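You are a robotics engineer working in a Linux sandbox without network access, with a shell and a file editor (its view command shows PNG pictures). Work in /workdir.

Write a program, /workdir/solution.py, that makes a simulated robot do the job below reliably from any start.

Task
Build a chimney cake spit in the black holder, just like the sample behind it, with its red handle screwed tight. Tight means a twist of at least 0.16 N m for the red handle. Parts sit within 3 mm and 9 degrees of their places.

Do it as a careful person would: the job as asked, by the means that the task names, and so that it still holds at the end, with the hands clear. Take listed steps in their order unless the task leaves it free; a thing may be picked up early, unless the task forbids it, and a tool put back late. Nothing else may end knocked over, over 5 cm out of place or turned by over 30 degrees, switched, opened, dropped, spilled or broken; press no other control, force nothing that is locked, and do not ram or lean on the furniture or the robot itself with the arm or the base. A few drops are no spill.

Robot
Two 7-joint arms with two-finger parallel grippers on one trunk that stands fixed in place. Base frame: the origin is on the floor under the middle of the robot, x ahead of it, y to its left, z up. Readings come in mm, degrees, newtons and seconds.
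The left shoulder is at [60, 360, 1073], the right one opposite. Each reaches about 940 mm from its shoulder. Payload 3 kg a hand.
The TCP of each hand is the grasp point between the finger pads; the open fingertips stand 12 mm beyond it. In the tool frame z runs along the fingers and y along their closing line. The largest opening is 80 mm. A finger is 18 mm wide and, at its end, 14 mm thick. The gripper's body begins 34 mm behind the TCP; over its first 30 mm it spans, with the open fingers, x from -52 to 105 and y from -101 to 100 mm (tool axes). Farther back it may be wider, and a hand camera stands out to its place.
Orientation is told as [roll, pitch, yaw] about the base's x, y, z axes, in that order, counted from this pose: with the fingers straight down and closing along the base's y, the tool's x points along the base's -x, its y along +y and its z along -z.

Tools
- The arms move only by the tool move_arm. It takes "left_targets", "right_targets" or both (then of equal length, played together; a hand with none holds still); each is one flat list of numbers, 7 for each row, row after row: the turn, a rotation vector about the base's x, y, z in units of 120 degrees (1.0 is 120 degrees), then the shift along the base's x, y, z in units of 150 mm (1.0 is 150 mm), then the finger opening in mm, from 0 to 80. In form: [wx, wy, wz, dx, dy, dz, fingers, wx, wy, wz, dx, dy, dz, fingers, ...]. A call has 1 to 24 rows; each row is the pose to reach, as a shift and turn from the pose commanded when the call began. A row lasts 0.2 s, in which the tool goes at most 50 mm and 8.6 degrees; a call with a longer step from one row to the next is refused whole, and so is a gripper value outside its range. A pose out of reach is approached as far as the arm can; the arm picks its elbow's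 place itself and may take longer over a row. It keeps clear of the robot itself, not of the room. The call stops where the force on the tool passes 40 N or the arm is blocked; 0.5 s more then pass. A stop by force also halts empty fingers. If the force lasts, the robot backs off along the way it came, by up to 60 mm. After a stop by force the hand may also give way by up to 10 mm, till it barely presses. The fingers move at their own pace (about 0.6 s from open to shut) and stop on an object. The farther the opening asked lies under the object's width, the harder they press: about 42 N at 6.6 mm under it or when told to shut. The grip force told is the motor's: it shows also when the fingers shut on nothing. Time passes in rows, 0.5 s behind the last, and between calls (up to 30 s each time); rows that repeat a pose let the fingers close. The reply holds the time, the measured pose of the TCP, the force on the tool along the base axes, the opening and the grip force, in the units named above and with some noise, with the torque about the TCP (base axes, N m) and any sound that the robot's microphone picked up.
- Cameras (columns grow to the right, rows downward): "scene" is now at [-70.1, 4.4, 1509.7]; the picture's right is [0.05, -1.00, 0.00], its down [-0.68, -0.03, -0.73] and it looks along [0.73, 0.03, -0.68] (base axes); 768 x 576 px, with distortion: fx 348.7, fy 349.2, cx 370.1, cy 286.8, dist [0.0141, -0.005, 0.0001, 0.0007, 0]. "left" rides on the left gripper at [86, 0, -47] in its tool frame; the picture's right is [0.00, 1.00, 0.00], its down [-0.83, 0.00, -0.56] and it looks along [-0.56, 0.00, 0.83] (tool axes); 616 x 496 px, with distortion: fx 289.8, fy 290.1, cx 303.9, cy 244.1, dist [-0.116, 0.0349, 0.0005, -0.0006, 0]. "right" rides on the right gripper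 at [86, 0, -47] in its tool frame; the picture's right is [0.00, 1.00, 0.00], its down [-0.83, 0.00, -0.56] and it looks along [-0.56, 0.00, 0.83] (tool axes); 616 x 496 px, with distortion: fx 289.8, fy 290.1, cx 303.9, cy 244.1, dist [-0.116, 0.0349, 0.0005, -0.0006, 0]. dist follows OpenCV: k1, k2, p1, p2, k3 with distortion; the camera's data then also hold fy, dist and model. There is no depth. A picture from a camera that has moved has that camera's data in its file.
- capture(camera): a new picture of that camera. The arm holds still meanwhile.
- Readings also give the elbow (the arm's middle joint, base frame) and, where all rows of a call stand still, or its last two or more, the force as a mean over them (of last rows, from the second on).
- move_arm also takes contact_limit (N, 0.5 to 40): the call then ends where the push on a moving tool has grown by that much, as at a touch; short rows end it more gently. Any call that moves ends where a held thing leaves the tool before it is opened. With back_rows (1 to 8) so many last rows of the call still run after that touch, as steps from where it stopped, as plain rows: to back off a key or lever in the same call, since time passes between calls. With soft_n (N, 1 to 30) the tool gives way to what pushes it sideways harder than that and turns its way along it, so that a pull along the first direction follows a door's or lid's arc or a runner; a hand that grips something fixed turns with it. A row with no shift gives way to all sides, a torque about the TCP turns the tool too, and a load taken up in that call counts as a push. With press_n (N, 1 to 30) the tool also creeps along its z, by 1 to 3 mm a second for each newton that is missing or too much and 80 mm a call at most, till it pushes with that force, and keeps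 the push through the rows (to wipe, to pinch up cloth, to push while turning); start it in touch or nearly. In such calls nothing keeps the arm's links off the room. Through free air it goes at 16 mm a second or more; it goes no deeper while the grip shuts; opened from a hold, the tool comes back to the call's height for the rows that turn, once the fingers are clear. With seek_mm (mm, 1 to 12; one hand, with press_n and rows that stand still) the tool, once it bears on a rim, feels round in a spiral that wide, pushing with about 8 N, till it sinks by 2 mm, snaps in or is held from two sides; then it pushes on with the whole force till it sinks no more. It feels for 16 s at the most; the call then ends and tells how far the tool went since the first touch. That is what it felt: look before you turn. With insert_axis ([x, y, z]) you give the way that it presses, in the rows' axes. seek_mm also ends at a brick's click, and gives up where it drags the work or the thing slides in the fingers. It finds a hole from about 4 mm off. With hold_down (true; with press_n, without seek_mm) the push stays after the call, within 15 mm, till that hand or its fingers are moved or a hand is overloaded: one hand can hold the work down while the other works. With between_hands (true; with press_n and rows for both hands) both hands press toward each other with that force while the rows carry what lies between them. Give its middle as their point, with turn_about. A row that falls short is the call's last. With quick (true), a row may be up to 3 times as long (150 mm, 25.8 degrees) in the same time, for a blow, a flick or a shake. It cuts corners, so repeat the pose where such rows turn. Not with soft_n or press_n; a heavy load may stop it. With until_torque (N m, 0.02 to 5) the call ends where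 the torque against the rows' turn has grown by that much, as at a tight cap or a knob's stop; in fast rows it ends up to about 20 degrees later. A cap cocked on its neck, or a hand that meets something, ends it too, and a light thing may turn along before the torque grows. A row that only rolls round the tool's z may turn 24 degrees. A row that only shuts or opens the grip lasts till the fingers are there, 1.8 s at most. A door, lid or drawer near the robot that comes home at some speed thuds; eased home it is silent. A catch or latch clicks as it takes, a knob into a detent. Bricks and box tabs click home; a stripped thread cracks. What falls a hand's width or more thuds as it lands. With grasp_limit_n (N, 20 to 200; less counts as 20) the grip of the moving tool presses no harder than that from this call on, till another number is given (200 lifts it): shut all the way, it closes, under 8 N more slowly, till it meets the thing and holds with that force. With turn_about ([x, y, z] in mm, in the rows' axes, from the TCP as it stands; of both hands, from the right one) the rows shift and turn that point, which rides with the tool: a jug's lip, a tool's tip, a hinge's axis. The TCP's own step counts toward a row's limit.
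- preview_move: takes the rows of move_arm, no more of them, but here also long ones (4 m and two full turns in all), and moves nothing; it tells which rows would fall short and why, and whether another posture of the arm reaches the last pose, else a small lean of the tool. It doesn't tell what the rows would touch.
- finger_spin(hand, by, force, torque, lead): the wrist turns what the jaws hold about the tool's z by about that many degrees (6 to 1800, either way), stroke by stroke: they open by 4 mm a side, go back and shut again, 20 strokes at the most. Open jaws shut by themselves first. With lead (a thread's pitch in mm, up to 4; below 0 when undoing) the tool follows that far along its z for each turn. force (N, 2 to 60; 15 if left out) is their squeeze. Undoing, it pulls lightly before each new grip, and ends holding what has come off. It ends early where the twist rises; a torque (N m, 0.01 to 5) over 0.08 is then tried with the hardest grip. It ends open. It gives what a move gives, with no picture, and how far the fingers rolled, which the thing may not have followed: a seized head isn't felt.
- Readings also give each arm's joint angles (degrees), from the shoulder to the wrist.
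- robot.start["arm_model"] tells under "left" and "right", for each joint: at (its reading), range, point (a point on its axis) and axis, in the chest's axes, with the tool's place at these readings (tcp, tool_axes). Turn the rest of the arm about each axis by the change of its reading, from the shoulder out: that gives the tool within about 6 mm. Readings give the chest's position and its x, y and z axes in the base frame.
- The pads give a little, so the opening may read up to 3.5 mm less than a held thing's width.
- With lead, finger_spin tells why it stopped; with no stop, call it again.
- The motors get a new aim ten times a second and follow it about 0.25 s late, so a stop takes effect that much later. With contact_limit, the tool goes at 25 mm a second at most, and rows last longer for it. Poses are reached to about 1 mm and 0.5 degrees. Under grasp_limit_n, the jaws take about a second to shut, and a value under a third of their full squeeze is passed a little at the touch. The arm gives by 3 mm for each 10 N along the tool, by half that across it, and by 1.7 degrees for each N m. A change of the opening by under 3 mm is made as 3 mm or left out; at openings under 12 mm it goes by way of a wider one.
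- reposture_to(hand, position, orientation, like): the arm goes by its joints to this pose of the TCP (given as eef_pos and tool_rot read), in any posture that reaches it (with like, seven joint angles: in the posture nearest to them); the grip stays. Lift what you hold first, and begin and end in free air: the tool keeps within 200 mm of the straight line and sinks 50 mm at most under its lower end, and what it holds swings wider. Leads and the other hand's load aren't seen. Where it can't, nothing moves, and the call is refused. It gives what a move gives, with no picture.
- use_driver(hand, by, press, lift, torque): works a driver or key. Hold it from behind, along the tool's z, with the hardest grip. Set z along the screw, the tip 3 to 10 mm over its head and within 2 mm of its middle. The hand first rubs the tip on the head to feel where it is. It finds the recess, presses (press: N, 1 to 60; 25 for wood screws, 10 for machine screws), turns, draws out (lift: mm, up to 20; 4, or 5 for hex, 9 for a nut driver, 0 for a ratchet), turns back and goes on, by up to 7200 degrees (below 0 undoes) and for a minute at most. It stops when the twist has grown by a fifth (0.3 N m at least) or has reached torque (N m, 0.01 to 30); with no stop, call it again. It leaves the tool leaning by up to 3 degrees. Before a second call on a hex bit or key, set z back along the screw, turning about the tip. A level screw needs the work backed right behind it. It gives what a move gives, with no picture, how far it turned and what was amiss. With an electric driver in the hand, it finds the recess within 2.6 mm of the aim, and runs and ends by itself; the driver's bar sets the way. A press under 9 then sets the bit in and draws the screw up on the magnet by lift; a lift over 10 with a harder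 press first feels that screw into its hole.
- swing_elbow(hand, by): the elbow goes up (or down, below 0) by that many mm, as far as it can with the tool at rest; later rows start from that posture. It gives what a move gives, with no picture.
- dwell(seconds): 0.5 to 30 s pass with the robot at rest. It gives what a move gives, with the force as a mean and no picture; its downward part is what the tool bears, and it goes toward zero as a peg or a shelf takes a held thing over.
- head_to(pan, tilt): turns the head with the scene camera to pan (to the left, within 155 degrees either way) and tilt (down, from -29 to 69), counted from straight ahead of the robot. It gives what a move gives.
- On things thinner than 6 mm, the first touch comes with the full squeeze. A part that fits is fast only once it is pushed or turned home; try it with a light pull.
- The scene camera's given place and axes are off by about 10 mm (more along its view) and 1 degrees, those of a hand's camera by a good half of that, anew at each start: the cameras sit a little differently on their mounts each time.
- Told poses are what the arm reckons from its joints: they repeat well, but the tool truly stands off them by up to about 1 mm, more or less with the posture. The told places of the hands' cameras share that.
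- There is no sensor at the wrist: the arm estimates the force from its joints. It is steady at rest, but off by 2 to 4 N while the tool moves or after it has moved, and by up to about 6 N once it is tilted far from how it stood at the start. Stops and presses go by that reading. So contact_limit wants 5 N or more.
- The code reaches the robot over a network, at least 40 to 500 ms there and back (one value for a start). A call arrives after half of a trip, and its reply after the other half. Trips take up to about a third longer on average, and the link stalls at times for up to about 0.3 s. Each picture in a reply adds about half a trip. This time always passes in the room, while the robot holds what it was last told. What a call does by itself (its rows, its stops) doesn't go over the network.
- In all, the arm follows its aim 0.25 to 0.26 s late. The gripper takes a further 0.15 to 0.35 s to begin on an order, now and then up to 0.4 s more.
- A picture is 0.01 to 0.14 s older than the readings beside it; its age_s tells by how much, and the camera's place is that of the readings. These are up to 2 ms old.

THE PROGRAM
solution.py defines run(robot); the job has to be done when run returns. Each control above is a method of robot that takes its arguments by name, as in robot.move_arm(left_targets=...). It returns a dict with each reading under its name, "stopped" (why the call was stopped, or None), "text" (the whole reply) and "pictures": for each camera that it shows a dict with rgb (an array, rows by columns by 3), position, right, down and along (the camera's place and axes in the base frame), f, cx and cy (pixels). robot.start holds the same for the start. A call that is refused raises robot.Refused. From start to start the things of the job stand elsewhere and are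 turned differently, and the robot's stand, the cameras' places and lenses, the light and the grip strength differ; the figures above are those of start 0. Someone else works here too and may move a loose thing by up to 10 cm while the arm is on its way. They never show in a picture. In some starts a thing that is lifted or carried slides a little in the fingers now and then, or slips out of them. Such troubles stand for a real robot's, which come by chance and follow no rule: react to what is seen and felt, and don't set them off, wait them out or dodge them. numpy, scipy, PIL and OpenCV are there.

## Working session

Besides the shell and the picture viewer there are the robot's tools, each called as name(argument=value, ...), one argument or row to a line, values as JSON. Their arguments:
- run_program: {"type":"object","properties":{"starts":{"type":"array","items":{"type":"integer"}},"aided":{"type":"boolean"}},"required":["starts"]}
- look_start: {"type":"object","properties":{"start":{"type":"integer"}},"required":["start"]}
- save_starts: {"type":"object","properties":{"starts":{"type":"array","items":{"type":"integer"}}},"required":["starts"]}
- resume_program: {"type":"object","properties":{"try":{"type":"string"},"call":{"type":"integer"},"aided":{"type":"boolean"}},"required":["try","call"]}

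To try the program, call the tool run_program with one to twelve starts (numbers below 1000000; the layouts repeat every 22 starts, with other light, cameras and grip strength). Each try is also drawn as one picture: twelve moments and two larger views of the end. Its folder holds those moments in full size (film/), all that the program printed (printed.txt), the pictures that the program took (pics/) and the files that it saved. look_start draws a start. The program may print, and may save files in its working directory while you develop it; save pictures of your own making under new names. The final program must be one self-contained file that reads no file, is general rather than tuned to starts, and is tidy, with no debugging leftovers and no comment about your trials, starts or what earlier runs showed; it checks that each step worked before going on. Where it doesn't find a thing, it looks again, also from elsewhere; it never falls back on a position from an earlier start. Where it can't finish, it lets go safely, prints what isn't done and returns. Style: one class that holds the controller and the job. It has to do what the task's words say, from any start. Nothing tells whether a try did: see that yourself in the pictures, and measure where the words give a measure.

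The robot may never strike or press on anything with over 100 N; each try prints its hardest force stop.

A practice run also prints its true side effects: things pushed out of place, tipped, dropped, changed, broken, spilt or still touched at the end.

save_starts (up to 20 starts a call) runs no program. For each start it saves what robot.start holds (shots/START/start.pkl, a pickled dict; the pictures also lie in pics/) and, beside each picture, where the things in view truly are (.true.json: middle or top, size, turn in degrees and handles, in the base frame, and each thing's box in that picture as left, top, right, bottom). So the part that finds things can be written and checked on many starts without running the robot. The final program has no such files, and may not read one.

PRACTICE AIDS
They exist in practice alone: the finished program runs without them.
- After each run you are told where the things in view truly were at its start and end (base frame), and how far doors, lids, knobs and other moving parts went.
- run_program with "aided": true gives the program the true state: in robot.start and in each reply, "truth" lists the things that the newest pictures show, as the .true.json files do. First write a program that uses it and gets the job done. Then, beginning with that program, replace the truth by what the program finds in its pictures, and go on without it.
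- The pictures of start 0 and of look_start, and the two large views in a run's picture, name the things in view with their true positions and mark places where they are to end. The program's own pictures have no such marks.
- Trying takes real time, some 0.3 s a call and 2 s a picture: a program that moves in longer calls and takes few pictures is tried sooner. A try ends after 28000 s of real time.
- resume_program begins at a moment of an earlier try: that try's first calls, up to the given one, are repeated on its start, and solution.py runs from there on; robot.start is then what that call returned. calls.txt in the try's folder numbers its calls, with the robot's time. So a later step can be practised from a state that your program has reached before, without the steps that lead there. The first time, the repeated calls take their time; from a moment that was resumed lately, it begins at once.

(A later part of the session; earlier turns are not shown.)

```bash
cd /workdir && cat src/a_geo.py src/b_vis.py
```

```text
"""Builds the chimney cake spit in the black holder and screws its red handle tight.

Lengths are in mm, angles in degrees and forces in N. A pose is a 4 x 4 matrix, in the base frame
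unless said otherwise. A thing's own frame lies in the middle of its underside, with z up its axis.
Things are found by matching the edges of their shapes to the hand cameras' pictures.
"""
import itertools
from contextlib import suppress
from functools import partial
from types import SimpleNamespace as Record

import cv2
import numpy as np
from scipy.optimize import least_squares
from scipy.spatial.transform import Rotation

UP = np.array([0.0, 0.0, 1.0])


# ------------------------------------------------------------------------------------------ poses

def pose(position=(0, 0, 0), turn=(0, 0, 0)):
    """The pose with this position and rotation vector."""
    matrix = np.eye(4)
    matrix[:3, :3] = cv2.Rodrigues(np.radians(np.asarray(turn, float)))[0]
    matrix[:3, 3] = position
    return matrix


def tool_pose(position, yaw, lean):
    """The tool with its fingers leaning from straight down toward the direction yaw."""
    return pose(position, yaw * UP) @ pose(turn=(0, 180 - lean, 0))


def yaw_of(tool):
    return wrapped(bearing(tool[:, 1]) - 90)


def lean_of(tool):
    return np.degrees(np.arctan2(-tool[2, 0], -tool[2, 2]))


def shifted(matrix, shift):
    result = matrix.copy()
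    result[:3, 3] += shift
    return result


def carried(matrix, points):
    """Points given in the frame of a pose, in the frame around it."""
    return np.asarray(points) @ matrix[:3, :3].T + matrix[:3, 3]


def within(matrix, points):
    """Points given in the frame around a pose, in its own."""
    return (np.asarray(points) - matrix[:3, 3]) @ matrix[:3, :3]


def unit(vectors):
    return vectors / (np.linalg.norm(vectors, axis=-1, keepdims=True) + 1e-12)


def heading(yaw):
    return np.array([np.cos(np.radians(yaw)), np.sin(np.radians(yaw)), 0.0])


def bearing(vector):
    return np.degrees(np.arctan2(vector[1], vector[0]))


def wrapped(angle, period=360):
    return (angle + period / 2) % period - period / 2


def difference(start, end):
    """The shift and the rotation vector that lead from one pose to another."""
    turn = Rotation.from_matrix(end[:3, :3] @ start[:3, :3].T).as_rotvec(degrees=True)
    return end[:3, 3] - start[:3, 3], turn


def steps(start, end, step, turn_step, middle_yaw):
    """Evenly spaced tool poses on the straight way from start (left out) to end.

    The yaw keeps within half a turn of middle_yaw, so that the wrist goes round the way it can.
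    """
    first, last = (wrapped(yaw_of(tool) - middle_yaw) for tool in (start, end))
    shift = end[:3, 3] - start[:3, 3]
    tilt = difference(start, pose(turn=(first - last) * UP) @ end)[1]
    turn = np.linalg.norm(tilt + (last - first) * UP)
    count = int(np.ceil(max(np.linalg.norm(shift) / step, turn / turn_step, 1)))
    return [pose(start[:3, 3] + share * shift, share * (last - first) * UP) @ pose(turn=share * tilt)
            @ shifted(start, -start[:3, 3]) for share in np.arange(1, count + 1) / count]


def batches(rows, size):
    return np.array_split(np.asarray(rows), len(rows) // size + 1)


def lattice(*axes):
    return np.stack(np.meshgrid(*axes, indexing="ij"), -1).reshape(-1, len(axes)).astype(float)


# ----------------------------------------------------------------------------------------- shapes

def polygon(radii, angles):
    return np.reshape(radii, (-1, 1)) * np.c_[np.cos(np.radians(angles)), np.sin(np.radians(angles))]


ROUND = polygon(1.0, np.arange(0, 360, 6))
SQUARE = polygon(2 ** 0.5, np.arange(45, 360, 90))
TEETH = polygon(np.tile([23.7, 28, 28, 23.7], 20), lattice(range(0, 360, 18), (-7, -1.8, 1.8, 7)).sum(1))


def solid(outline, profile, place=(0, 0, 0)):
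    """An outline swept along z; profile lists its (scale, height) from the bottom up.

    Each edge of the mesh is kept as its two ends and the normals of its two faces.
    """
    scale, height = np.array([(0, profile[0][1]), *profile, (0, profile[-1][1])], float).T
    rings = np.dstack([np.outer(scale, outline[:, 0]), np.outer(scale, outline[:, 1]),
                       np.outer(height, np.ones(len(outline)))]) + place
    ahead = np.roll(rings, -1, 1)
    normals = unit(np.cross(ahead[1:] - rings[:-1], rings[1:] - ahead[:-1]))
    rims = np.stack([rings[1:-1], ahead[1:-1], normals[:-1], normals[1:]], 2)
    ribs = np.stack([rings[:-1], rings[1:], np.roll(normals, 1, 1), normals], 2)[1:-1]
    border = np.linspace(outline, np.roll(outline, -1, 0), 20, endpoint=False).reshape(-1, 2)
    radii = np.interp(np.arange(360), bearing(border.T), np.hypot(*border.T), period=360)
    return Record(edges=np.vstack([rims.reshape(-1, 4, 3), ribs.reshape(-1, 4, 3)]), radii=radii,
                  scale=scale[1:-1], height=height[1:-1], place=np.array(place, float),
                  outline=outline, profile=profile, hollow=False)


def bore(half_width, height):
    """The two mouths of a square hole that goes right through."""
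    hole = solid(SQUARE, [(half_width, 0), (half_width, height)])
    hole.edges, hole.hollow = hole.edges[:8], True
    hole.edges[:4, 2:], hole.edges[4:, 2:] = (UP, -UP), (-UP, UP)
    return hole


def shape(name, colour, core, symmetry, solids, least=0.5, blur=0.5):
    """A thing made of solids.

    core: radius, bottom and top of a cylinder in it that shows its colour from all sides.
    symmetry: the turn about its axis after which it looks the same (0 for any turn).
    least: the likeness from which a picture, blurred by so many pixels, is taken to show it.
    """
    radius, bottom, top = core
    edges = np.vstack([part.edges for part in solids])
    cloud = np.linspace(edges[:, 0], edges[:, 1], 30).reshape(-1, 3)
    return Record(name=name, colour=colour, symmetry=symmetry, solids=solids, least=least, blur=blur, edges=edges,
                  core=np.c_[polygon(radius, np.arange(0, 360, 30)), np.tile(np.linspace(bottom, top, 3), 4)],
                  cloud=cloud[np.unique(cloud // (7, 7, 5), axis=0, return_index=True)[1]],
                  radius=cloud[:, 0].max(), height=cloud[:, 2].max())


def raised(form, height):
    return [solid(part.outline, part.profile, part.place + height * UP) for part in form.solids if not part.hollow]


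COG = shape("brass cog", "brass", (20, 6, 10), 90,
            [solid(TEETH, [(1, 0), (1, 10)]), solid(ROUND, [(12.5, 10), (12.5, 18)]), bore(5.4, 18)])
SMOOTH_COG = shape(COG.name, "brass", (20, 6, 10), 90,  # as it looks from afar
                   [solid(ROUND, [(26.3, 0), (26.3, 10)]), *COG.solids[1:]], least=0.4, blur=2.5)
ROLLER = shape("wooden roller", "wood", (18, 6, 58), 90,
               [solid(ROUND, [(23.8, 0), (25, 1.2), (25, 60.8), (23.8, 62)]), bore(5.4, 62)], least=0.55)
DISC = shape("guard disc", "steel", (22, 1, 3), 90,
             [solid(ROUND, [(29, 0), (29, 3), (12.5, 3), (12.5, 14)]), bore(5.4, 14)])
HANDLE = shape("red handle", "red", (8, 26, 68), 0,
               [solid(ROUND, [(12, 0), (12, 17.2), (11.2, 18), (13.2, 22), (15, 40), (15, 66), (12.7, 73), (9.5, 75)])])
SPINDLE = shape("square spindle", "steel", (1, 45, 170), 90,
                [solid(SQUARE, [(5, 0), (5, 194), (3.1, 199)]), solid(ROUND, [(13, 25), (13, 30)]),
                 solid(ROUND, [(3.8, 199), (3.8, 215)])])
STRAY_SPINDLE = shape(SPINDLE.name, "steel", (1, 45, 170), 90,  # collar and thread count more: they tell it from a line
                      SPINDLE.solids + 2 * SPINDLE.solids[1:], least=0.25, blur=1.0)
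BLOCK = shape("spindle block", "wood", (33, 10, 29), 90, [solid(SQUARE, [(40, 0), (40, 30)])])
HOLDER = shape("black holder", "black", (17, 5, 32), 180,
               [solid(SQUARE, [(22, 4), (22, 34)]), bore(5.7, 34),
                solid(SQUARE * (30, 40), [(1, 0), (1, 4)]), solid(SQUARE * (12, 62.2), [(1, 0), (1, 3.2)]),
                *(solid(ROUND, [(4.6, 3.2), (4.6, 6.1)], (0, y, 0)) for y in (-52.3, 52.3))])

STUB = 25  # the spindle's end below its collar
COLLAR_TOP = 30
TAPER = 194  # where its square begins to narrow
STACK = [COG, ROLLER, DISC, ROLLER, DISC, HANDLE]
SEATS = COLLAR_TOP + np.cumsum([0] + [form.height for form in STACK[:-1]]) + (0, 0, 0, 0, 0, 1)  # along the spindle

SAMPLE = shape("sample spit", "wood", (18, 75, 120), 0,
               [part for form, seat in zip(STACK[1:], SEATS[1:]) for part in raised(form, seat + 17)], least=0.4)
SAMPLE.cloud = np.vstack([SAMPLE.cloud] + [np.c_[radius * ROUND, np.full(len(ROUND), height)]
                                           for radius, height in ((30, 55), (50, 50), (70, 50), (86, 30), (86, 10))])


def middle(form, place):
    return carried(place, form.height / 2 * UP)


def distance(form, place, other):
    return np.linalg.norm(middle(form, place) - middle(form, other))


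def room_around(form, place, points):
    """The least distance of the points from a part, taken as a cylinder."""
    x, y, z = within(place, points).T
    return np.maximum(np.hypot(x, y) - form.radius, np.maximum(-z, z - form.height)).min()


def stance(place):
    """1 for a thing that stands upright, 0 on its side, -1 on its head."""
    return round(place[2, 2])


def turned_over(form, place):
    return place @ pose(form.height * UP, (180, 0, 0))


def has_bore(form):
    return form.solids[-1].hollow


def bore_of(form):
    return Record(solids=[], edges=form.solids[-1].edges, blur=0.5)


def upright_poses(form):
    """The poses in which the shape stands at the origin."""
    return [pose(turn=yaw * UP) for yaw in range(0, 1 if form.solids[0].outline is ROUND else form.symmetry, 6)]


def fallen_poses(form):
    """The other poses in which a part can lie on the table, with its middle over the origin."""
    tilt, height, yaws = {COG.name: (180, 9, [0]), DISC.name: (180, 7, [0]),
                          ROLLER.name: (90, 25, range(90, 270, 6)), HANDLE.name: (90, 15, range(0, 360, 6)),
                          SPINDLE.name: (92.8, 9.2, range(0, 180, 2))}[form.name]
    return [pose(height * UP, yaw * UP) @ pose(turn=(0, tilt, 0)) @ pose(-form.height / 2 * UP) for yaw in yaws]


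def inside(form, points):
    """Which points lie within the shape, clear of its surface."""
    result = np.zeros(len(points), bool)
    for part in (part for part in form.solids if not part.hollow):
        x, y, z = (points - part.place).T
        near = np.flatnonzero((z > part.height[0] + 0.2) & (z < part.height[-1] - 0.2))
        limit = part.radii[np.rint(bearing((x[near], y[near]))).astype(int) % 360]
        result[near] |= np.hypot(x[near], y[near]) < limit * np.interp(z[near], part.height, part.scale) - 0.3
    return result


def contour(form, eye, count):
    """Points on the edges that an eye sees, with the edges' directions; all in the shape's frame."""
    start, end, first, second = form.edges.transpose(1, 0, 2)
    sight = unit(eye - start)
    faces_first, faces_second = (first * sight).sum(1) > 0, (second * sight).sum(1) > 0
    bend = (first * second).sum(1)
    drawn = np.where(bend < -0.99, faces_second, (faces_first != faces_second) | (faces_first & (bend < 0.75)))
    start, run = start[drawn], (end - start)[drawn]
    lengths = np.linalg.norm(run, axis=1)
    spots = (np.arange(count) + 0.5) / count * lengths.sum()
    index = np.searchsorted(lengths.cumsum(), spots)
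    points = start[index] + run[index] * ((lengths.cumsum()[index] - spots) / lengths[index])[:, None]
    rays = points[:, None] + unit(eye - points)[:, None] * np.geomspace(0.8, 70, 14)[:, None]
    seen = ~inside(form, rays.reshape(-1, 3)).reshape(count, -1).any(1)
    return points[seen], unit(run[index][seen])


# ----------------------------------------------------------------------------------------- vision

# Ranges of log(red / green), log(green / blue) and log(green), each counted from the table's own.
COLOURS = {
    "brass": ((0.0, 0.9, -1.2), (0.7, 9, 9)),
    "wood": ((0.2, 0.3, -1.0), (0.65, 1.3, 9)),
    "red": ((0.7, -9, -9), (9, 9, 9)),
    "black": ((-9, -9, -9), (0.45, 0.7, -0.45)),
    "steel": ((0.03, 0.0, -1.0), (0.7, 1.0, 9)),  # it mirrors what stands near
}
CAMERA_IN_TOOL = np.array([[0, -0.827, -0.562, 86], [1, 0, 0, 0], [0, -0.562, 0.827, -47], [0, 0, 0, 1]])
MOUNT_SPREAD = np.array([4, 4, 8, 0.6, 0.6, 0.6])  # how far a camera usually sits off its told place and axes
GAMMA = 1.8


def make_view(picture, mount, gap):
    """A hand camera's picture, made ready for matching.

    mount is the camera's correction: a shift and a rotation vector in its own frame.
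    """
    left, _, right = np.linalg.svd(np.column_stack([picture[axis] for axis in ("right", "down", "along")]))
    told = pose(picture["position"])
    told[:3, :3] = left @ right
    rgb = np.asarray(picture["rgb"], np.float32)
    view = Record(told=told, mount=mount, edge_maps={}, colour_maps={}, image=cv2.GaussianBlur(rgb, (0, 0), 0.7),
                  light=cv2.GaussianBlur((rgb / 255) ** GAMMA, (0, 0), 0.7),
                  focal=np.array([picture["f"], picture.get("fy", picture["f"])]),
                  centre=np.array([picture["cx"], picture["cy"]]), dist=picture.get("dist", np.zeros(5)))
    view.free = np.zeros(rgb.shape[:2], np.float32)
    view.free[3:-3, 3:-3] = 1
    if gap is not None:
        for side in (-1, 1):
            finger = np.vstack([lattice((-11, 11), (gap / 2 - 3, gap / 2 + 15), (15, -10)),
                                lattice((-15, 15), (gap / 2 + 3, gap / 2 + 45), (-34,))]) * (1, side, 1)
            blot_out(view.free, project(view, carried(told @ np.linalg.inv(CAMERA_IN_TOOL), finger)))
    view.unclaimed = view.free.copy()
    return view


def blot_out(mask, pixels):
    cv2.fillConvexPoly(mask, cv2.convexHull(pixels.astype(np.int32)), 0)


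def claim(view, form, place):
    """Keeps the part of the picture that shows this thing from being taken for another one."""
    blot_out(view.unclaimed, project(view, carried(place, form.edges[:, 0])))


def camera_pose(view):
    return view.told @ pose(view.mount[:3], view.mount[3:6])


def project(view, points):
    """Pixels of points in the base frame; far outside the picture for those behind the camera."""
    local = within(camera_pose(view), points)
    depth = np.maximum(local[..., 2], 0.3 * np.hypot(local[..., 0], local[..., 1]) + 1e-6)
    x, y = local[..., 0] / depth, local[..., 1] / depth
    k1, k2, p1, p2, k3 = view.dist
    square = x * x + y * y
    radial = 1 + square * (k1 + square * (k2 + square * k3))
    bent = np.stack([x * radial + 2 * p1 * x * y + p2 * (square + 2 * x * x),
                     y * radial + 2 * p2 * x * y + p1 * (square + 2 * y * y)], -1)
    return bent * view.focal + view.centre


def sample(image, pixels):
    """The image's values at a two-dimensional array of pixels; 0 outside it."""
    if pixels.size == 0:
        return np.zeros(pixels.shape[:2] + image.shape[2:])
    return cv2.remap(image, pixels.astype(np.float32), None, cv2.INTER_LINEAR)


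def projected_edges(view, points, directions):
    """Pixels of edge points, and the normals of the edges in the picture."""
    pixels = project(view, points)
    along = unit(project(view, points + 0.1 * directions) - pixels)
    return pixels, along[..., ::-1] * (1, -1)


def tints(rgb):
    red, green, blue = np.moveaxis(np.log(rgb + 4), -1, 0)
    return np.stack([red - green, green - blue, green], -1)


def colour_map(view, colour):
    """1 where the picture has that colour, else 0."""
    if colour not in view.colour_maps:
        low, high = COLOURS[colour]
        tint = tints(view.image) - view.table_tint
        view.colour_maps[colour] = ((tint > low) & (tint < high)).all(2) * view.free
    return view.colour_maps[colour]


def edge_map(view, blur):
    """For each pixel cos and sin of twice the gradient's angle, faded where the gradient is weak."""
    if blur not in view.edge_maps:
        smooth = np.log(cv2.GaussianBlur(view.image, (0, 0), blur) + 40)
        gx, gy = (cv2.Sobel(smooth, cv2.CV_32F, *order, scale=1 / 8) for order in ((1, 0), (0, 1)))
        xx, yy, xy = (gx * gx).sum(2), (gy * gy).sum(2), (gx * gy).sum(2)
        weight = view.free / (xx + yy + (0.06 / (1 + blur)) ** 2)
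        view.edge_maps[blur] = np.dstack([(xx - yy) * weight, 2 * xy * weight, view.free])
    return view.edge_maps[blur]


def edge_scores(view, form, place, shifts, blur, count=150):
    """How well the picture shows the shape's edges (up to 1), for each shift from that pose."""
    points, directions = contour(form, within(place, camera_pose(view)[:3, 3]), count)
    points = carried(place, points)
    nx, ny = projected_edges(view, points, directions @ place[:3, :3].T)[1].T
    scores = []
    for batch in batches(shifts, 300):
        found = sample(edge_map(view, blur), project(view, points + batch[:, None]))
        total = found[..., 0] @ (nx * nx - ny * ny) + found[..., 1] @ (2 * nx * ny)
        scores.append(total / np.maximum(found[..., 2].sum(1), 0.6 * len(points) + 1))
    return np.concatenate(scores)


def likeness(view, form, place):
    return edge_scores(view, form, place, [(0, 0, 0)], form.blur, 400)[0]


def least_likeness(view, form, place):
    """Less is asked from close by, where the shape's small faults show."""
    return form.least * min(0.55 + np.linalg.norm(middle(form, place) - view.told[:3, 3]) / 600, 1)


def covered(view, mask, points):
    """The share of the points whose pixels are set in the mask."""
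    return sample(mask, project(view, points)[None]).mean()


def colour_share(view, form, place):
    return covered(view, colour_map(view, form.colour), carried(place, form.core))


def match_edges(view, form, place, reach):
    """Pairs points on the shape's edges with the picture's edges within reach pixels of them."""
    points, directions = contour(form, within(place, camera_pose(view)[:3, 3]), 500)
    pixels, normals = projected_edges(view, carried(place, points), directions @ place[:3, :3].T)
    offsets = np.arange(-reach - 1, reach + 1.01, 0.5)
    across = pixels[:, None] + offsets[:, None] * normals[:, None]
    along = (normals[:, ::-1] * (1, -1))[:, None]
    profile = sum(sample(view.light, across + side * along) for side in (-1, 0, 1)) / 3
    slope = np.linalg.norm(profile[:, 2:] - profile[:, :-2], axis=2)
    before, middle, after = slope[:, :-2], slope[:, 1:-1], slope[:, 2:]
    contrast = middle / GAMMA / (profile[:, 2:-2].mean(2) + (40/255)**GAMMA)
    merit = np.where((middle >= before) & (middle > after) & (contrast > 0.03), contrast / (contrast + 0.1), 0)
    best = np.arange(len(points)), (merit * np.exp(-(offsets[2:-2] / reach) ** 2)).argmax(1)
    fine = 0.25 * (after - before)[best] / np.maximum((2 * middle - before - after)[best], 1e-6)
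    found = pixels + (offsets[2:-2][best[1]] + fine)[:, None] * normals
    good = (merit[best] > 0) & (sample(view.free, across).min(1) > 0.99)
    return Record(view=view, points=points[good], pixels=found[good], normals=(normals * merit[best][:, None] ** 0.5)[good])


def misfit(matches, place):
    return np.concatenate([((project(m.view, carried(place, m.points)) - m.pixels) * m.normals).sum(1) for m in matches])


def fit(views, form, place, spread, frame=None, reaches=(5, 3, 2, 2), mount=None, matches=None):
    """The pose near this one that fits the pictures best.

    spread tells how far it may be expected to shift along and turn about the axes of frame (its own,
    if none is given). With mount, that camera correction is fitted along, in place.
    The edges are matched anew for each of the reaches, except where first matches are given.
    """
    frame = place if frame is None else frame
    rest = np.linalg.inv(frame) @ place
    spread = np.r_[spread, MOUNT_SPREAD * (mount is not None)]
    loose = np.eye(12)[spread > 0] * spread

    def placed(values):
        change = values @ loose
        if mount is not None:
            mount[:] = change[6:]
        return frame @ pose(change[:3], change[3:6]) @ rest

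    def errors(values, pairs, scale):
        off = misfit(pairs, placed(values)) / scale
        return np.r_[np.sign(off) * np.sqrt(np.log1p(off * off)), values]

    values = np.zeros(len(loose))
    for reach in reaches:
        pairs = matches or [match_edges(view, form, placed(values), reach) for view in views]
        values = least_squares(errors, values, args=(pairs, reach / 3), xtol=1e-3, ftol=1e-4).x
        matches = None
    return placed(values)


def best_fit(view, form, places, shifts, spread, frame=None):
    """Tries each of the poses with each of the shifts, fits the likeliest ones and returns the best."""
    scores = np.array([edge_scores(view, form, place, shifts, max(form.blur, 1.2), 300) for place in places])
    likeliest = zip(*np.unravel_index(np.argsort(-scores, axis=None)[:4], scores.shape))
    fits = [fit([view], form, shifted(places[row], shifts[column]), spread, frame, (3, 2, 2))
            for row, column in likeliest]
    return max(fits, key=partial(likeness, view, form))


def loose_match(view, form, place):
    """Matches the shape's edges in a picture whose camera may be off by a few centimetres."""
    shifts = lattice(np.arange(-27, 28, 1.5), np.arange(-27, 28, 1.5), np.arange(-32, 33, 4)) @ view.told[:3, :3].T
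    return match_edges(view, form, best_fit(view, form, [place], shifts, (3, 3, 3, 1, 1, 2)), 2)


def with_bore(view, form, place):
    """The pose of a part, turned about its axis so that its square hole is as the picture shows it."""
    if not has_bore(form) or stance(place) == 0:
        return place
    turned = best_fit(view, bore_of(form), [place @ pose(turn=yaw * UP) for yaw in range(-45, 45, 5)],
                      lattice(range(-2, 3), range(-2, 3), [0]), (1, 1, 0, 0, 0, 10))
    return shifted(turned, place[:3, 3] - turned[:3, 3])


def search(view, form, rests, spots):
    """The poses at which the picture shows the shape, each with its likeness.

    rests are the poses that it can have at the origin; they are tried at each of the spots.
    """
    colours = colour_map(view, form.colour) * view.unclaimed

    def coloured(candidates, points, share):
        return np.vstack([batch[sample(colours, project(view, points + batch[:, None])).mean(1) > share]
                          for batch in batches(candidates, 4000)])

    spots = coloured(spots, carried(rests[0], form.core) if stance(rests[0]) else middle(form, rests[0])[None], 0.5)
    trials = []
    for rest in rests:
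        likely = coloured(spots, carried(rest, form.core), 0.55)
        cells = likely // 80 @ (1, 1000, 0)
        for cell in np.unique(cells):
            group = likely[cells == cell]
            scores = edge_scores(view, form, shifted(rest, group.mean(0)), group - group.mean(0), max(form.blur, 1.2))
            trials.append((scores.max(), shifted(rest, group[scores.argmax()])))
    places = []
    for _, place in sorted(trials, key=lambda trial: -trial[0]):
        if len(places) < 5 and all(distance(form, place, other) > 25 + form.height / 5 for other in places):
            place = fit([view], form, place, (4, 4, 0, 0, 0, 10), pose(middle(form, place)), (3, 2))
            places.append(with_bore(view, form, place))
    places = [place for place in places if in_sight(view, form, place) > (0.9 if form.height < 100 else 0.4)]
    DEBUG.append((form.name,[(round(likeness(view, form, b),2),middle(form,b)[:2].round()) for b in places]))
    return [place for place in places if likeness(view, form, place) > least_likeness(view, form, place)]

DEBUG=[]

def stray_spindle(view, spots, stands):
    """The pose of a spindle that may be in one of the stands, or stand or lie anywhere else; or None."""
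    form, trials = STRAY_SPINDLE, [(0.2, place) for place in stands]
    trials += [(0.12, place) for place in search(view, form, upright_poses(form)[::2], spots)]
    for line in search(view, form, fallen_poses(form), spots[::3]):
        centre = pose(middle(form, line))
        ways = [centre @ pose(turn=turn * UP) @ np.linalg.inv(centre) @ line for turn in (-1, 0, 1, 179, 180, 181)]
        shifts = lattice(np.arange(-90, 90, 1.5), (-2, 0, 2)) @ [heading(yaw_of(line)), line[:3, 1]]
        trials.append((0, best_fit(view, form, ways, shifts, (3, 3, 0, 0, 0, 2), centre)))
    DEBUG.append(('stray',[(likeness(view, form, p)+(b>0)+(b>.15),p) for b,p in trials]))
    trials = [(likeness(view, form, place) + credit, place) for credit, place in trials]
    score, place = max(trials, key=lambda trial: trial[0], default=(0, None))
    return place if score > 0.48 else None


def evidence(view, form, place):
    """The likeness, with special weight on the square hole: its place tells which way up a part is."""
    shows_bore = has_bore(form) and stance(place) != 0
    return likeness(view, form, place) + likeness(view, bore_of(form) if shows_bore else form, place) - 0.08 * (stance(place) < 0)


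def in_sight(view, form, place):
    """The share of the shape that lies in the picture and isn't hidden by the fingers."""
    return covered(view, view.free, carried(place, form.cloud))


def exact_pose(view, form, place):
    """The pose of a part that has been found in a picture from close by."""
    if form.height > 20:
        return fit([view], form, place, (1, 1, 0, 0, 0, 0), pose(place[:3, 3]), (3, 2))
    shifts = lattice(range(-14, 15), range(-14, 15), [0])
    fits = [best_fit(view, form, [side @ pose(turn=yaw * UP) for yaw in range(0, 18, 3)], shifts, (1, 1, 0, 0, 0, 2))
            for side in (place, turned_over(form, place))]
    return max((with_bore(view, form, trial) for trial in fits), key=partial(evidence, view, form))
```

```bash
cd /workdir && cat dev/hook.py dev/lg.sh dev/lib.py; ls runs | tail -30; dev/lg.sh 033_start56 330 480
```

```text
# ---- dev hook
import pickle, traceback
np.set_printoptions(precision=1, suppress=True, linewidth=200)
class Dev(SpitBuilder):
    shots=[]; log=[]; tag=[]; truth=[]
    def say(s,*a):
        s.log.append('%6.1f '%s.reading.get('clock',0)+' '*len(s.tag)+' '.join(str(x) for x in a))
    def look(s):
        cap=s.robot.capture; got={}
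        class R:
            def __getattr__(_,k): return getattr(rob,k)
            def capture(_,**k): got.update(cap(**k)); return got
        rob=s.robot; s.robot=R()
        try: v=SpitBuilder.look(s)
        finally: s.robot=rob
        p=dict(got['pictures'][s.hand]); p['rgb']=cv2.imencode('.png',p['rgb'])[1]
        s.truth=got.get('truth') or []
        s.shots.append(dict(tag=list(s.tag),hand=s.hand,pic=p,truth=s.truth,tool=s.tool(),gap=s.gap(),mount=s.mount[s.hand],tint=v.table_tint,table=s.table,
            held=s.held and (s.held.form.name,s.held.in_tool.copy()),holder=s.holder,built=[(f.name,z) for f,z in s.built]))
        s.say('pic',len(s.shots)-1,np.round(s.reading[s.hand+'_joint angles']).astype(int))
        return v
    def err(s,form,place):
        c=carried(place,(0,0,form.height/2))
        T=[t for t in s.truth if t['name']==form.name]
        if not T: return '%s at %s'%(form.name[:4],place[:3,3])
        t=min(T,key=lambda t:np.linalg.norm(c-t['centre']))
        return '%s at %s err %s yaw %.0f tilt %.0f/%s'%(form.name[:4],place[:3,3],c-t['centre'],wrapped(bearing(place[:,0])-t['yaw'],90) if form.symmetry else 0,np.degrees(np.arccos(min(1,place[2,2]))),t['tilt'])
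def short(a):
    if isinstance(a,Record): return getattr(a,'name',None) or (a.form.name if hasattr(a,'form') else 'rec')
    if isinstance(a,np.ndarray) and a.shape==(4,4): return '%s y%.0f l%.0f'%(a[:3,3],wrapped(bearing(a[:,1])-90),np.degrees(np.arccos(np.clip(-a[2,2],-1,1))))
    if isinstance(a,(tuple,list)): return ' '.join(map(short,a))
    if isinstance(a,float): return '%.2f'%a
    return str(a)[:150]
def wrap(name):
    f=getattr(SpitBuilder,name)
    def g(s,*a,**k):
        before=s.held and s.held.in_tool.copy()
        if name not in QUIET: s.say(name,s.hand,*map(short,a))
        s.tag.append(name+':'+','.join(map(short,a[:2])) if name not in QUIET else name)
        try: r=f(s,*a,**k)
        except RuntimeError as e:
            if not hasattr(e,'seen'): e.seen=1; s.say('!! ERROR',str(e).split('; the comm')[0].split('hand): ')[-1][:120],'in',s.tag[0].split(',')[0],'>'.join(t.split(':')[0] for t in s.tag[1:]))
            raise
        finally: s.tag.pop()
        if name=='play':
            x=[l for l in s.reading['text'].split('\n') if not l.startswith(('left','right','chest','head','clock','stop'))]
            if x: s.say('!!',*x)
            if not r and np.linalg.norm(difference(s.tool(),s.aim[s.hand])[0])>6: s.say('!! off',*difference(s.aim[s.hand],s.tool()),s.reading[s.hand+'_joint angles'],s.reading[s.hand+'_elbow'],s.reading[s.hand+'_ft_force'])
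            if r: s.say('stop',r[:120],short(s.tool()),s.reading[s.hand+'_ft_force'],s.reading[s.hand+'_moment'])
        elif name=='sense_grip':
            d=s.held.in_tool@np.linalg.inv(before)
            s.say('!! slid' if np.linalg.norm(d[:3,3])>2 or abs(d[0,2])>.05 else '  ->',short(DEBUG[-1]),'slide',*difference(np.eye(4),d),s.err(s.held.form,s.tool()@s.held.in_tool),'NOM',s.err(s.held.form,s.tool()@before).split('err')[-1])
        elif name=='close_look': s.say('  ->' if r else '  -> moved',r and s.err(r.form,r.place))
        elif name=='take_stock': s.say('  stock',*['%s%s'%(t.form.name.split()[-1][:4]+'_ ^'[stance(t.place)].strip(),middle(t.form,t.place)[:2].round().astype(int)) for t in s.things])
        elif name=='calibrate': s.say('  ->',s.holder[s.hand][:3,3],s.mount[s.hand])
        elif name.startswith('plan'): s.say(*(('  ->' if stance(r.thing.place)>0 else '!! fallen '+name,r.hand,'cost %.1f'%r.cost,short(r.thing.place@r.grip),'turn',r.turn) if r else ['no plan']))
        elif name=='lift_over': s.say('  -> seat' if r is not None else ' not on spit',a[0].name,short(r),short(DEBUG[-1]))
        elif name=='take': s.say('  -> took' if r else '!! take failed',a[0].thing.form.name,'' if r else s.err(a[0].thing.form,a[0].thing.place).split('err')[-1])
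        elif name=='engage': s.say('!! pecked' if np.linalg.norm(r)>1 else '  -> in',s.held.form.name,r)
        elif r is not None or name=='height_on_spit': s.say('  ->',name,short(r))
        return r
    setattr(Dev,name,g)
QUIET=('play','take_stock')
for n in 'unstick inspect play travel feel take_stock survey calibrate sense_grip lift_over plan plan_rescue close_look take pick engage pass_taper guide_down release put_on install screw set_down let_go_safely hand_over take_off_taper grasp stroke'.split():
    if hasattr(SpitBuilder,n): wrap(n)
DROP=''; UPTO=9; CATCH=''
_engage=Dev.engage
def engage(s,rim,pitch):
    k=len(s.built)
    if str(k) in DROP and k not in s.__dict__.setdefault('dropped',[]):
        s.dropped.append(k); rng=np.random.default_rng(int(abs(s.held.home[:2,3].sum())*1000))
        ways=[]; s.play=lambda w,**o: ways.append(w)
        a=s.aim[s.hand]
        try: SpitBuilder.travel(s,s.holding_at(rim+35))
        except RuntimeError: pass
        del s.play; s.aim[s.hand]=a
        w=ways[0]; n=int(len(w)*rng.uniform(*FRAC))+1; s.play(w[:n]); s.set_fingers(opening_for(s.held.width)); r=s.robot.dwell(seconds=4)
        T=s.robot.capture(camera='scene').get('truth',[])
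        s.say('!! FORCED',s.held.form.name,s.tool()[:3,3].round(),[([int(c) for c in t['centre']],t['tilt']) for t in T if t['name']==s.held.form.name or t['tilt']>3])
        e=RuntimeError('forced'); e.seen=1; raise e
    r=_engage(s,rim,pitch)
    if str(k) in CATCH:
        s.held.target=s.held.target@pose(turn=(45 if wrapped(yaw_of(s.tool())-outward(s.hand,s.tool()))<0 else -45)*UP)
        s.move(s.holding_at(rim-6,r)); s.feel(s.holding_at(rim-12,r)); s.set_fingers(opening_for(s.held.width)); s.robot.dwell(seconds=2)
        s.say('!! CAUGHT',[t['centre'][2] for t in s.robot.capture(camera='scene').get('truth',[]) if t['name']==s.held.form.name])
        e=RuntimeError('forced'); e.seen=1; raise e
    return r
Dev.engage=engage
FRAC=(0,1)
class Enough(BaseException): pass
_pick=Dev.pick
def pick(s,*a):
    if len(s.built)>=UPTO: raise Enough
    if sum('within reach' in l for l in s.log)>=1: s.say('!! GAVE UP',[(t['name'][:5],t['centre'],t['tilt']) for t in s.truth if t['tilt']]); raise Enough
    return _pick(s,*a)
Dev.pick=pick
_rel=Dev.release
def release(s):
    h=(s.tool()@s.held.in_tool)[2,3]-s.on_spit([0,*SEATS][len(s.built)])[2,3]
    if h>12: s.say('!! let go high',s.held.form.name,round(h))
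    return _rel(s)
Dev.release=release
def run(robot):
    global print
    print=lambda *a:None
    d=Dev(robot)
    try: d.build()
    except RuntimeError:
        try:
            robot.dwell(seconds=5); d.held=None; d.survey(d.hand); d.say('!! GAVE UP',[(t['name'][:5],t['centre'],t['tilt']) for t in d.truth if t['tilt']])
        except Exception: pass
    except Enough: pass
    except Exception: d.say('!! CRASH',traceback.format_exc()[-700:])
    open('log.txt','w').write('\n'.join(d.log)+'\n'); pickle.dump(d.shots,open('shots.pkl','wb'))
    del print
    L=[' '.join(l.replace('!!','').split())[:170] if 'CRASH' not in l else l for l in d.log if '!!' in l]
    print('\n'.join(L if len(L)<11 else L[:8]+['...']+L[-2:]))
    print('clock',d.reading['clock'],'feels',sum(' feel ' in l and '->' not in l for l in d.log))
#!/bin/sh
awk "\$1>=$2 && \$1<=$3" /workdir/runs/$1/log.txt | grep -v "take left\|take right\|close_look\|grasp left\|grasp right\|-> feel 0.00\|sense_grip\|-> install" | sed 's/the force on the tool changed by as much as was asked; the commanded pose now lies on th*e*//; s/stop stopped in//; s/   */ /g' | cut -c1-${4:-170}
import pickle,time,sys,glob,json
exec(open('/workdir/src/a_geo.py').read()+open('/workdir/src/b_vis.py').read()+open('/workdir/src/c_job.py').read())
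np.set_printoptions(precision=2,suppress=True,linewidth=170)
FORMS={f.name:f for f in (COG,ROLLER,DISC,HANDLE,SPINDLE,BLOCK,HOLDER,SAMPLE)}
def load(run): return pickle.load(open(glob.glob(f'/workdir/runs/{run}/shots.pkl')[0],'rb'))
def vw(x):
    p=dict(x['pic']); p['rgb']=cv2.imdecode(p['rgb'],1)
    v=make_view(p,x['mount'][:6],None if x['held'] else x['gap']); v.table_tint=x['tint']; v.rgb=p['rgb']
    return v
def draw(v,items,sc=1,crop=None):
    im=cv2.resize(np.ascontiguousarray(v.rgb[...,::-1]),None,fx=sc,fy=sc,interpolation=cv2.INTER_CUBIC)
    for i,(form,pl) in enumerate(items):
        P,_=contour(form,within(pl,camera_pose(v)[:3,3]),500)
        uv=(project(v,carried(pl,P))+.5)*sc-.5
        for u in np.rint(uv).astype(int):
            if 0<=u[0]<im.shape[1] and 0<=u[1]<im.shape[0]: im[u[1],u[0]]=[(0,255,0),(255,0,255),(255,255,0)][i%3]
    if crop:
        c=(uv.min(0)+uv.max(0))/2; im=cv2.getRectSubPix(im,(crop,crop),tuple(np.rint(c)+.5*(crop%2==0)))
    return im
def sheet(ims,cols,f='/workdir/dev/a.png'):
    ims=list(ims)
    while len(ims)%cols: ims.append(ims[0]*0)
    cv2.imwrite(f,np.vstack([np.hstack(ims[i:i+cols]) for i in range(0,len(ims),cols)]))
def replay(run,upto,upset=True,first=None):
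    b=SpitBuilder.__new__(SpitBuilder); b.things=[]; b.upset=False; b.unchecked=[]; b.views=[]; b.held=None; S=load(run)
    for i,x in enumerate(S[:upto+1]):
        if x['tag'][-1].split(':')[0] not in('survey','close_look') or 14<i<(first or upto-2) or i<7: continue
        b.upset=upset and i>14
        v=vw(x); b.hand=x['hand']; b.aim={b.hand:x['tool']}; b.holder=x['holder']; b.table=x['table']; b.built=[(FORMS[n],z) for n,z in x['built']]
        if not b.things: b.things=[Record(form=HOLDER,place=b.holder['left'],view=None)]
        b.take_stock(v)
    return b,v
028_start40
029_start29
029_start40
030_start29
030_start38
030_start40
031_start24
031_start27
031_start33
031_start41
031_start43
031_start44
031_start45
031_start46
031_start47
031_start48
032_start39
032_start46
033_start49
033_start50
033_start51
033_start52
033_start53
033_start54
033_start55
033_start56
033_start57
033_start58
033_start59
033_start60
 330.5 pic 41 [ 2 24 6 126 1 10 -10]
 330.5 stock hold[770 0] spit[966 178] bloc[ 917 -134] hand[ 724 -304] roll_[739 125] disc[694 257] disc[ 788 -141]
 330.5 -> guar at [693.9 257.1 739.9] err [-0.1 0.1 -0.1] yaw -0 tilt 0/0
 333.9 feel left [693.9 257.1 758.2] y-15 l20
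 338.6 -> grasp True
 340.7 -> took guard disc 
 340.7 put_on left 110.00
 340.7 engage left 215.00 2.00
 340.7 travel left [ 770.2 0.3 1017.1] y-20 l20
 345.4 pic 42 [26 38 2 77 -5 45 10]
 345.4 -> 0.54 0.54 0.54 slide [0. 0. 0.] [ 0. -0. -0.] guar at [770. -0. 998.3] err [-0. 1. 0.3] yaw 3 tilt 0/0 NOM [-0. 1. 0.3] yaw 3 tilt 0/0
 347.7 feel left [770.2 0.3 985.1] y-20 l20
 351.3 feel left [770.2 0.3 976.1] y-20 l20
 353.9 -> in guard disc [0. 0. 0.]
 353.9 pass_taper left 110.00 [0. 0. 0.]
 353.9 feel left [770.2 0.3 942.1] y-20 l20
 357.1 guide_down left 110.00
 360.6 feel left [765.4 2. 876.3] y-20 l57
 363.9 release left
 367.8 install left guard disc 110.00 2
 367.8 survey left left
 367.8 travel left [ 610. 160. 1059.9] y0 l8
 370.2 pic 43 [ 30 3 -9 118 -3 51 22]
 370.2 stock hold[770 0] spit[966 178] bloc[ 917 -134] hand[ 724 -304] roll_[738 127] disc[ 789 -142]
 370.2 lift_over left guard disc 110.00
 370.2 travel left [712.1 29.7 957.1] y-27 l25
 376.2 pic 44 [ 27 29 0 104 0 22 0]
 376.2 -> seat guard disc 1.05 0.54 1.0
 376.2 install left wooden roller 124.00 0
 376.2 pick left wooden roller 124.00
 376.2 plan left wooden roller 124.00
 376.2 no plan
 376.2 plan_rescue left wooden roller
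 376.2 !! fallen plan_rescue left cost 9.9 [738.5 126.6 764.9] y-107 l0 turn 0
 376.2 travel left [738.5 126.6 864.9] y-107 l0
 381.9 pic 45 [ 7 45 15 84 -13 53 -81]
 381.9 stock hold[770 0] spit[966 178] bloc[ 917 -134] hand[ 724 -304] roll_[738 126] disc[ 789 -142]
 381.9 -> wood at [747.7 155.9 764.9] err [-0.1 0.4 -0.1] yaw -0 tilt 90/90
 385.0 feel left [737.9 126.4 764.9] y-108 l0
 389.6 -> grasp True
 391.8 -> took wooden roller 
 391.8 set_down left [590.4 194.1 764.9] y-17 l90
 391.8 travel left [619.6 184.7 814.7] y-17 l0
 395.4 feel left [619.6 184.7 764.7] y-17 l0
 402.5 plan left wooden roller 124.00
 402.5 !! fallen plan left cost 6.4 [628.6 182.3 764.9] y-17 l34 turn 0
 402.5 travel left [628.6 182.3 864.9] y-17 l34
 404.9 pic 46 [18 44 -1 82 1 88 0]
 404.9 stock hold[770 0] spit[966 178] bloc[ 917 -134] hand[ 724 -304] roll_[619 185] disc[ 789 -142]
 404.9 -> moved None
 404.9 !! take failed wooden roller [ 1. -0. -0.1] yaw -0 tilt 90/90
 404.9 plan left wooden roller 124.00
 404.9 !! fallen plan right cost 9.8 [610.9 187.3 764.9] y163 l34 turn 0
 404.9 travel left [ 440. 470. 1069.9] y0 l0
 410.0 travel right [610.9 187.3 864.9] y163 l34
 416.4 pic 47 [ 48 50 3 77 -46 48 -83]
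 416.4 stock hold[770 0] spit[966 178] bloc[614 202] hand[ 724 -304] roll_[619 185] disc[ 789 -142]
 416.4 -> wood at [648.4 175.3 764.9] err [-0.2 -0.4 -0.1] yaw -0 tilt 90/90
 416.4 !! take failed wooden roller [ 0.5 -0.4 -0.1] yaw 0 tilt 90/90
 416.4 plan right wooden roller 124.00
 416.4 no plan
 416.4 plan_rescue right wooden roller
 416.4 !! fallen plan_rescue left cost 29.2 [618.8 184.6 764.9] y-17 l0 turn 0
 416.4 travel right [ 440. -470. 1069.9] y0 l0
 424.6 travel left [618.8 184.6 864.9] y-17 l0
 428.5 pic 48 [ 20 24 -2 120 2 37 -1]
 428.5 stock hold[770 0] spit[966 178] bloc[614 202] hand[ 724 -304] roll_[619 185] disc[ 789 -142]
 428.5 -> wood at [649. 175.8 764.9] err [ 0.4 -0.2 -0.1] yaw 0 tilt 90/90
 431.6 feel left [619.4 184.8 764.9] y-17 l0
 436.4 -> grasp True
 438.6 -> took wooden roller 
 438.6 set_down left [660.7 285.4 764.9] y73 l90
 438.6 travel left [670. 314.9 815.1] y-108 l0
 442.8 feel left [670. 314.9 765.1] y-108 l0
 450.0 plan left wooden roller 124.00
 450.0 !! fallen plan left cost 7.3 [672.7 323.6 764.9] y73 l34 turn 0
 450.0 travel left [672.7 323.6 864.9] y73 l34
 456.8 pic 49 [ 6 35 -12 101 42 66 43]
 456.8 stock hold[770 0] spit[966 178] bloc[614 202] hand[ 724 -304] roll_[667 316] disc[ 789 -142]
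 456.8 -> moved None
 456.8 !! take failed wooden roller [ 3. -1. -0.1] yaw -0 tilt 90/90
 456.8 !! ERROR the wooden roller could not be taken up in install:wooden roller pick
 456.8 let_go_safely left
 459.8 install left wooden roller 124.00 1
 459.8 survey left left
 459.8 travel left [ 610. 160. 1059.9] y0 l8
 466.9 pic 50 [ 28 3 -7 118 -3 51 22]
 466.9 stock hold[770 0] spit[966 178] bloc[614 202] hand[ 724 -304] roll_[667 317] disc[ 788 -141]
 466.9 pick left wooden roller 124.00
 466.9 plan left wooden roller 124.00
 466.9 !! fallen plan left cost 20.2 [664.3 308. 764.9] y-107 l34 turn 0
 466.9 travel left [664.3 308. 864.9] y-107 l34
 475.7 pic 51 [ 24 28 -13 115 -43 43 -61]
 475.7 stock hold[770 0] spit[966 178] bloc[614 202] hand[ 724 -304] roll_[667 316] disc[ 788 -141]
 475.7 -> wood at [675.8 345.4 764.9] err [-0.5 -0.2 -0.1] yaw -0 tilt 90/90
 479.5 feel left [663.8 307.3 764.9] y-107 l34
```

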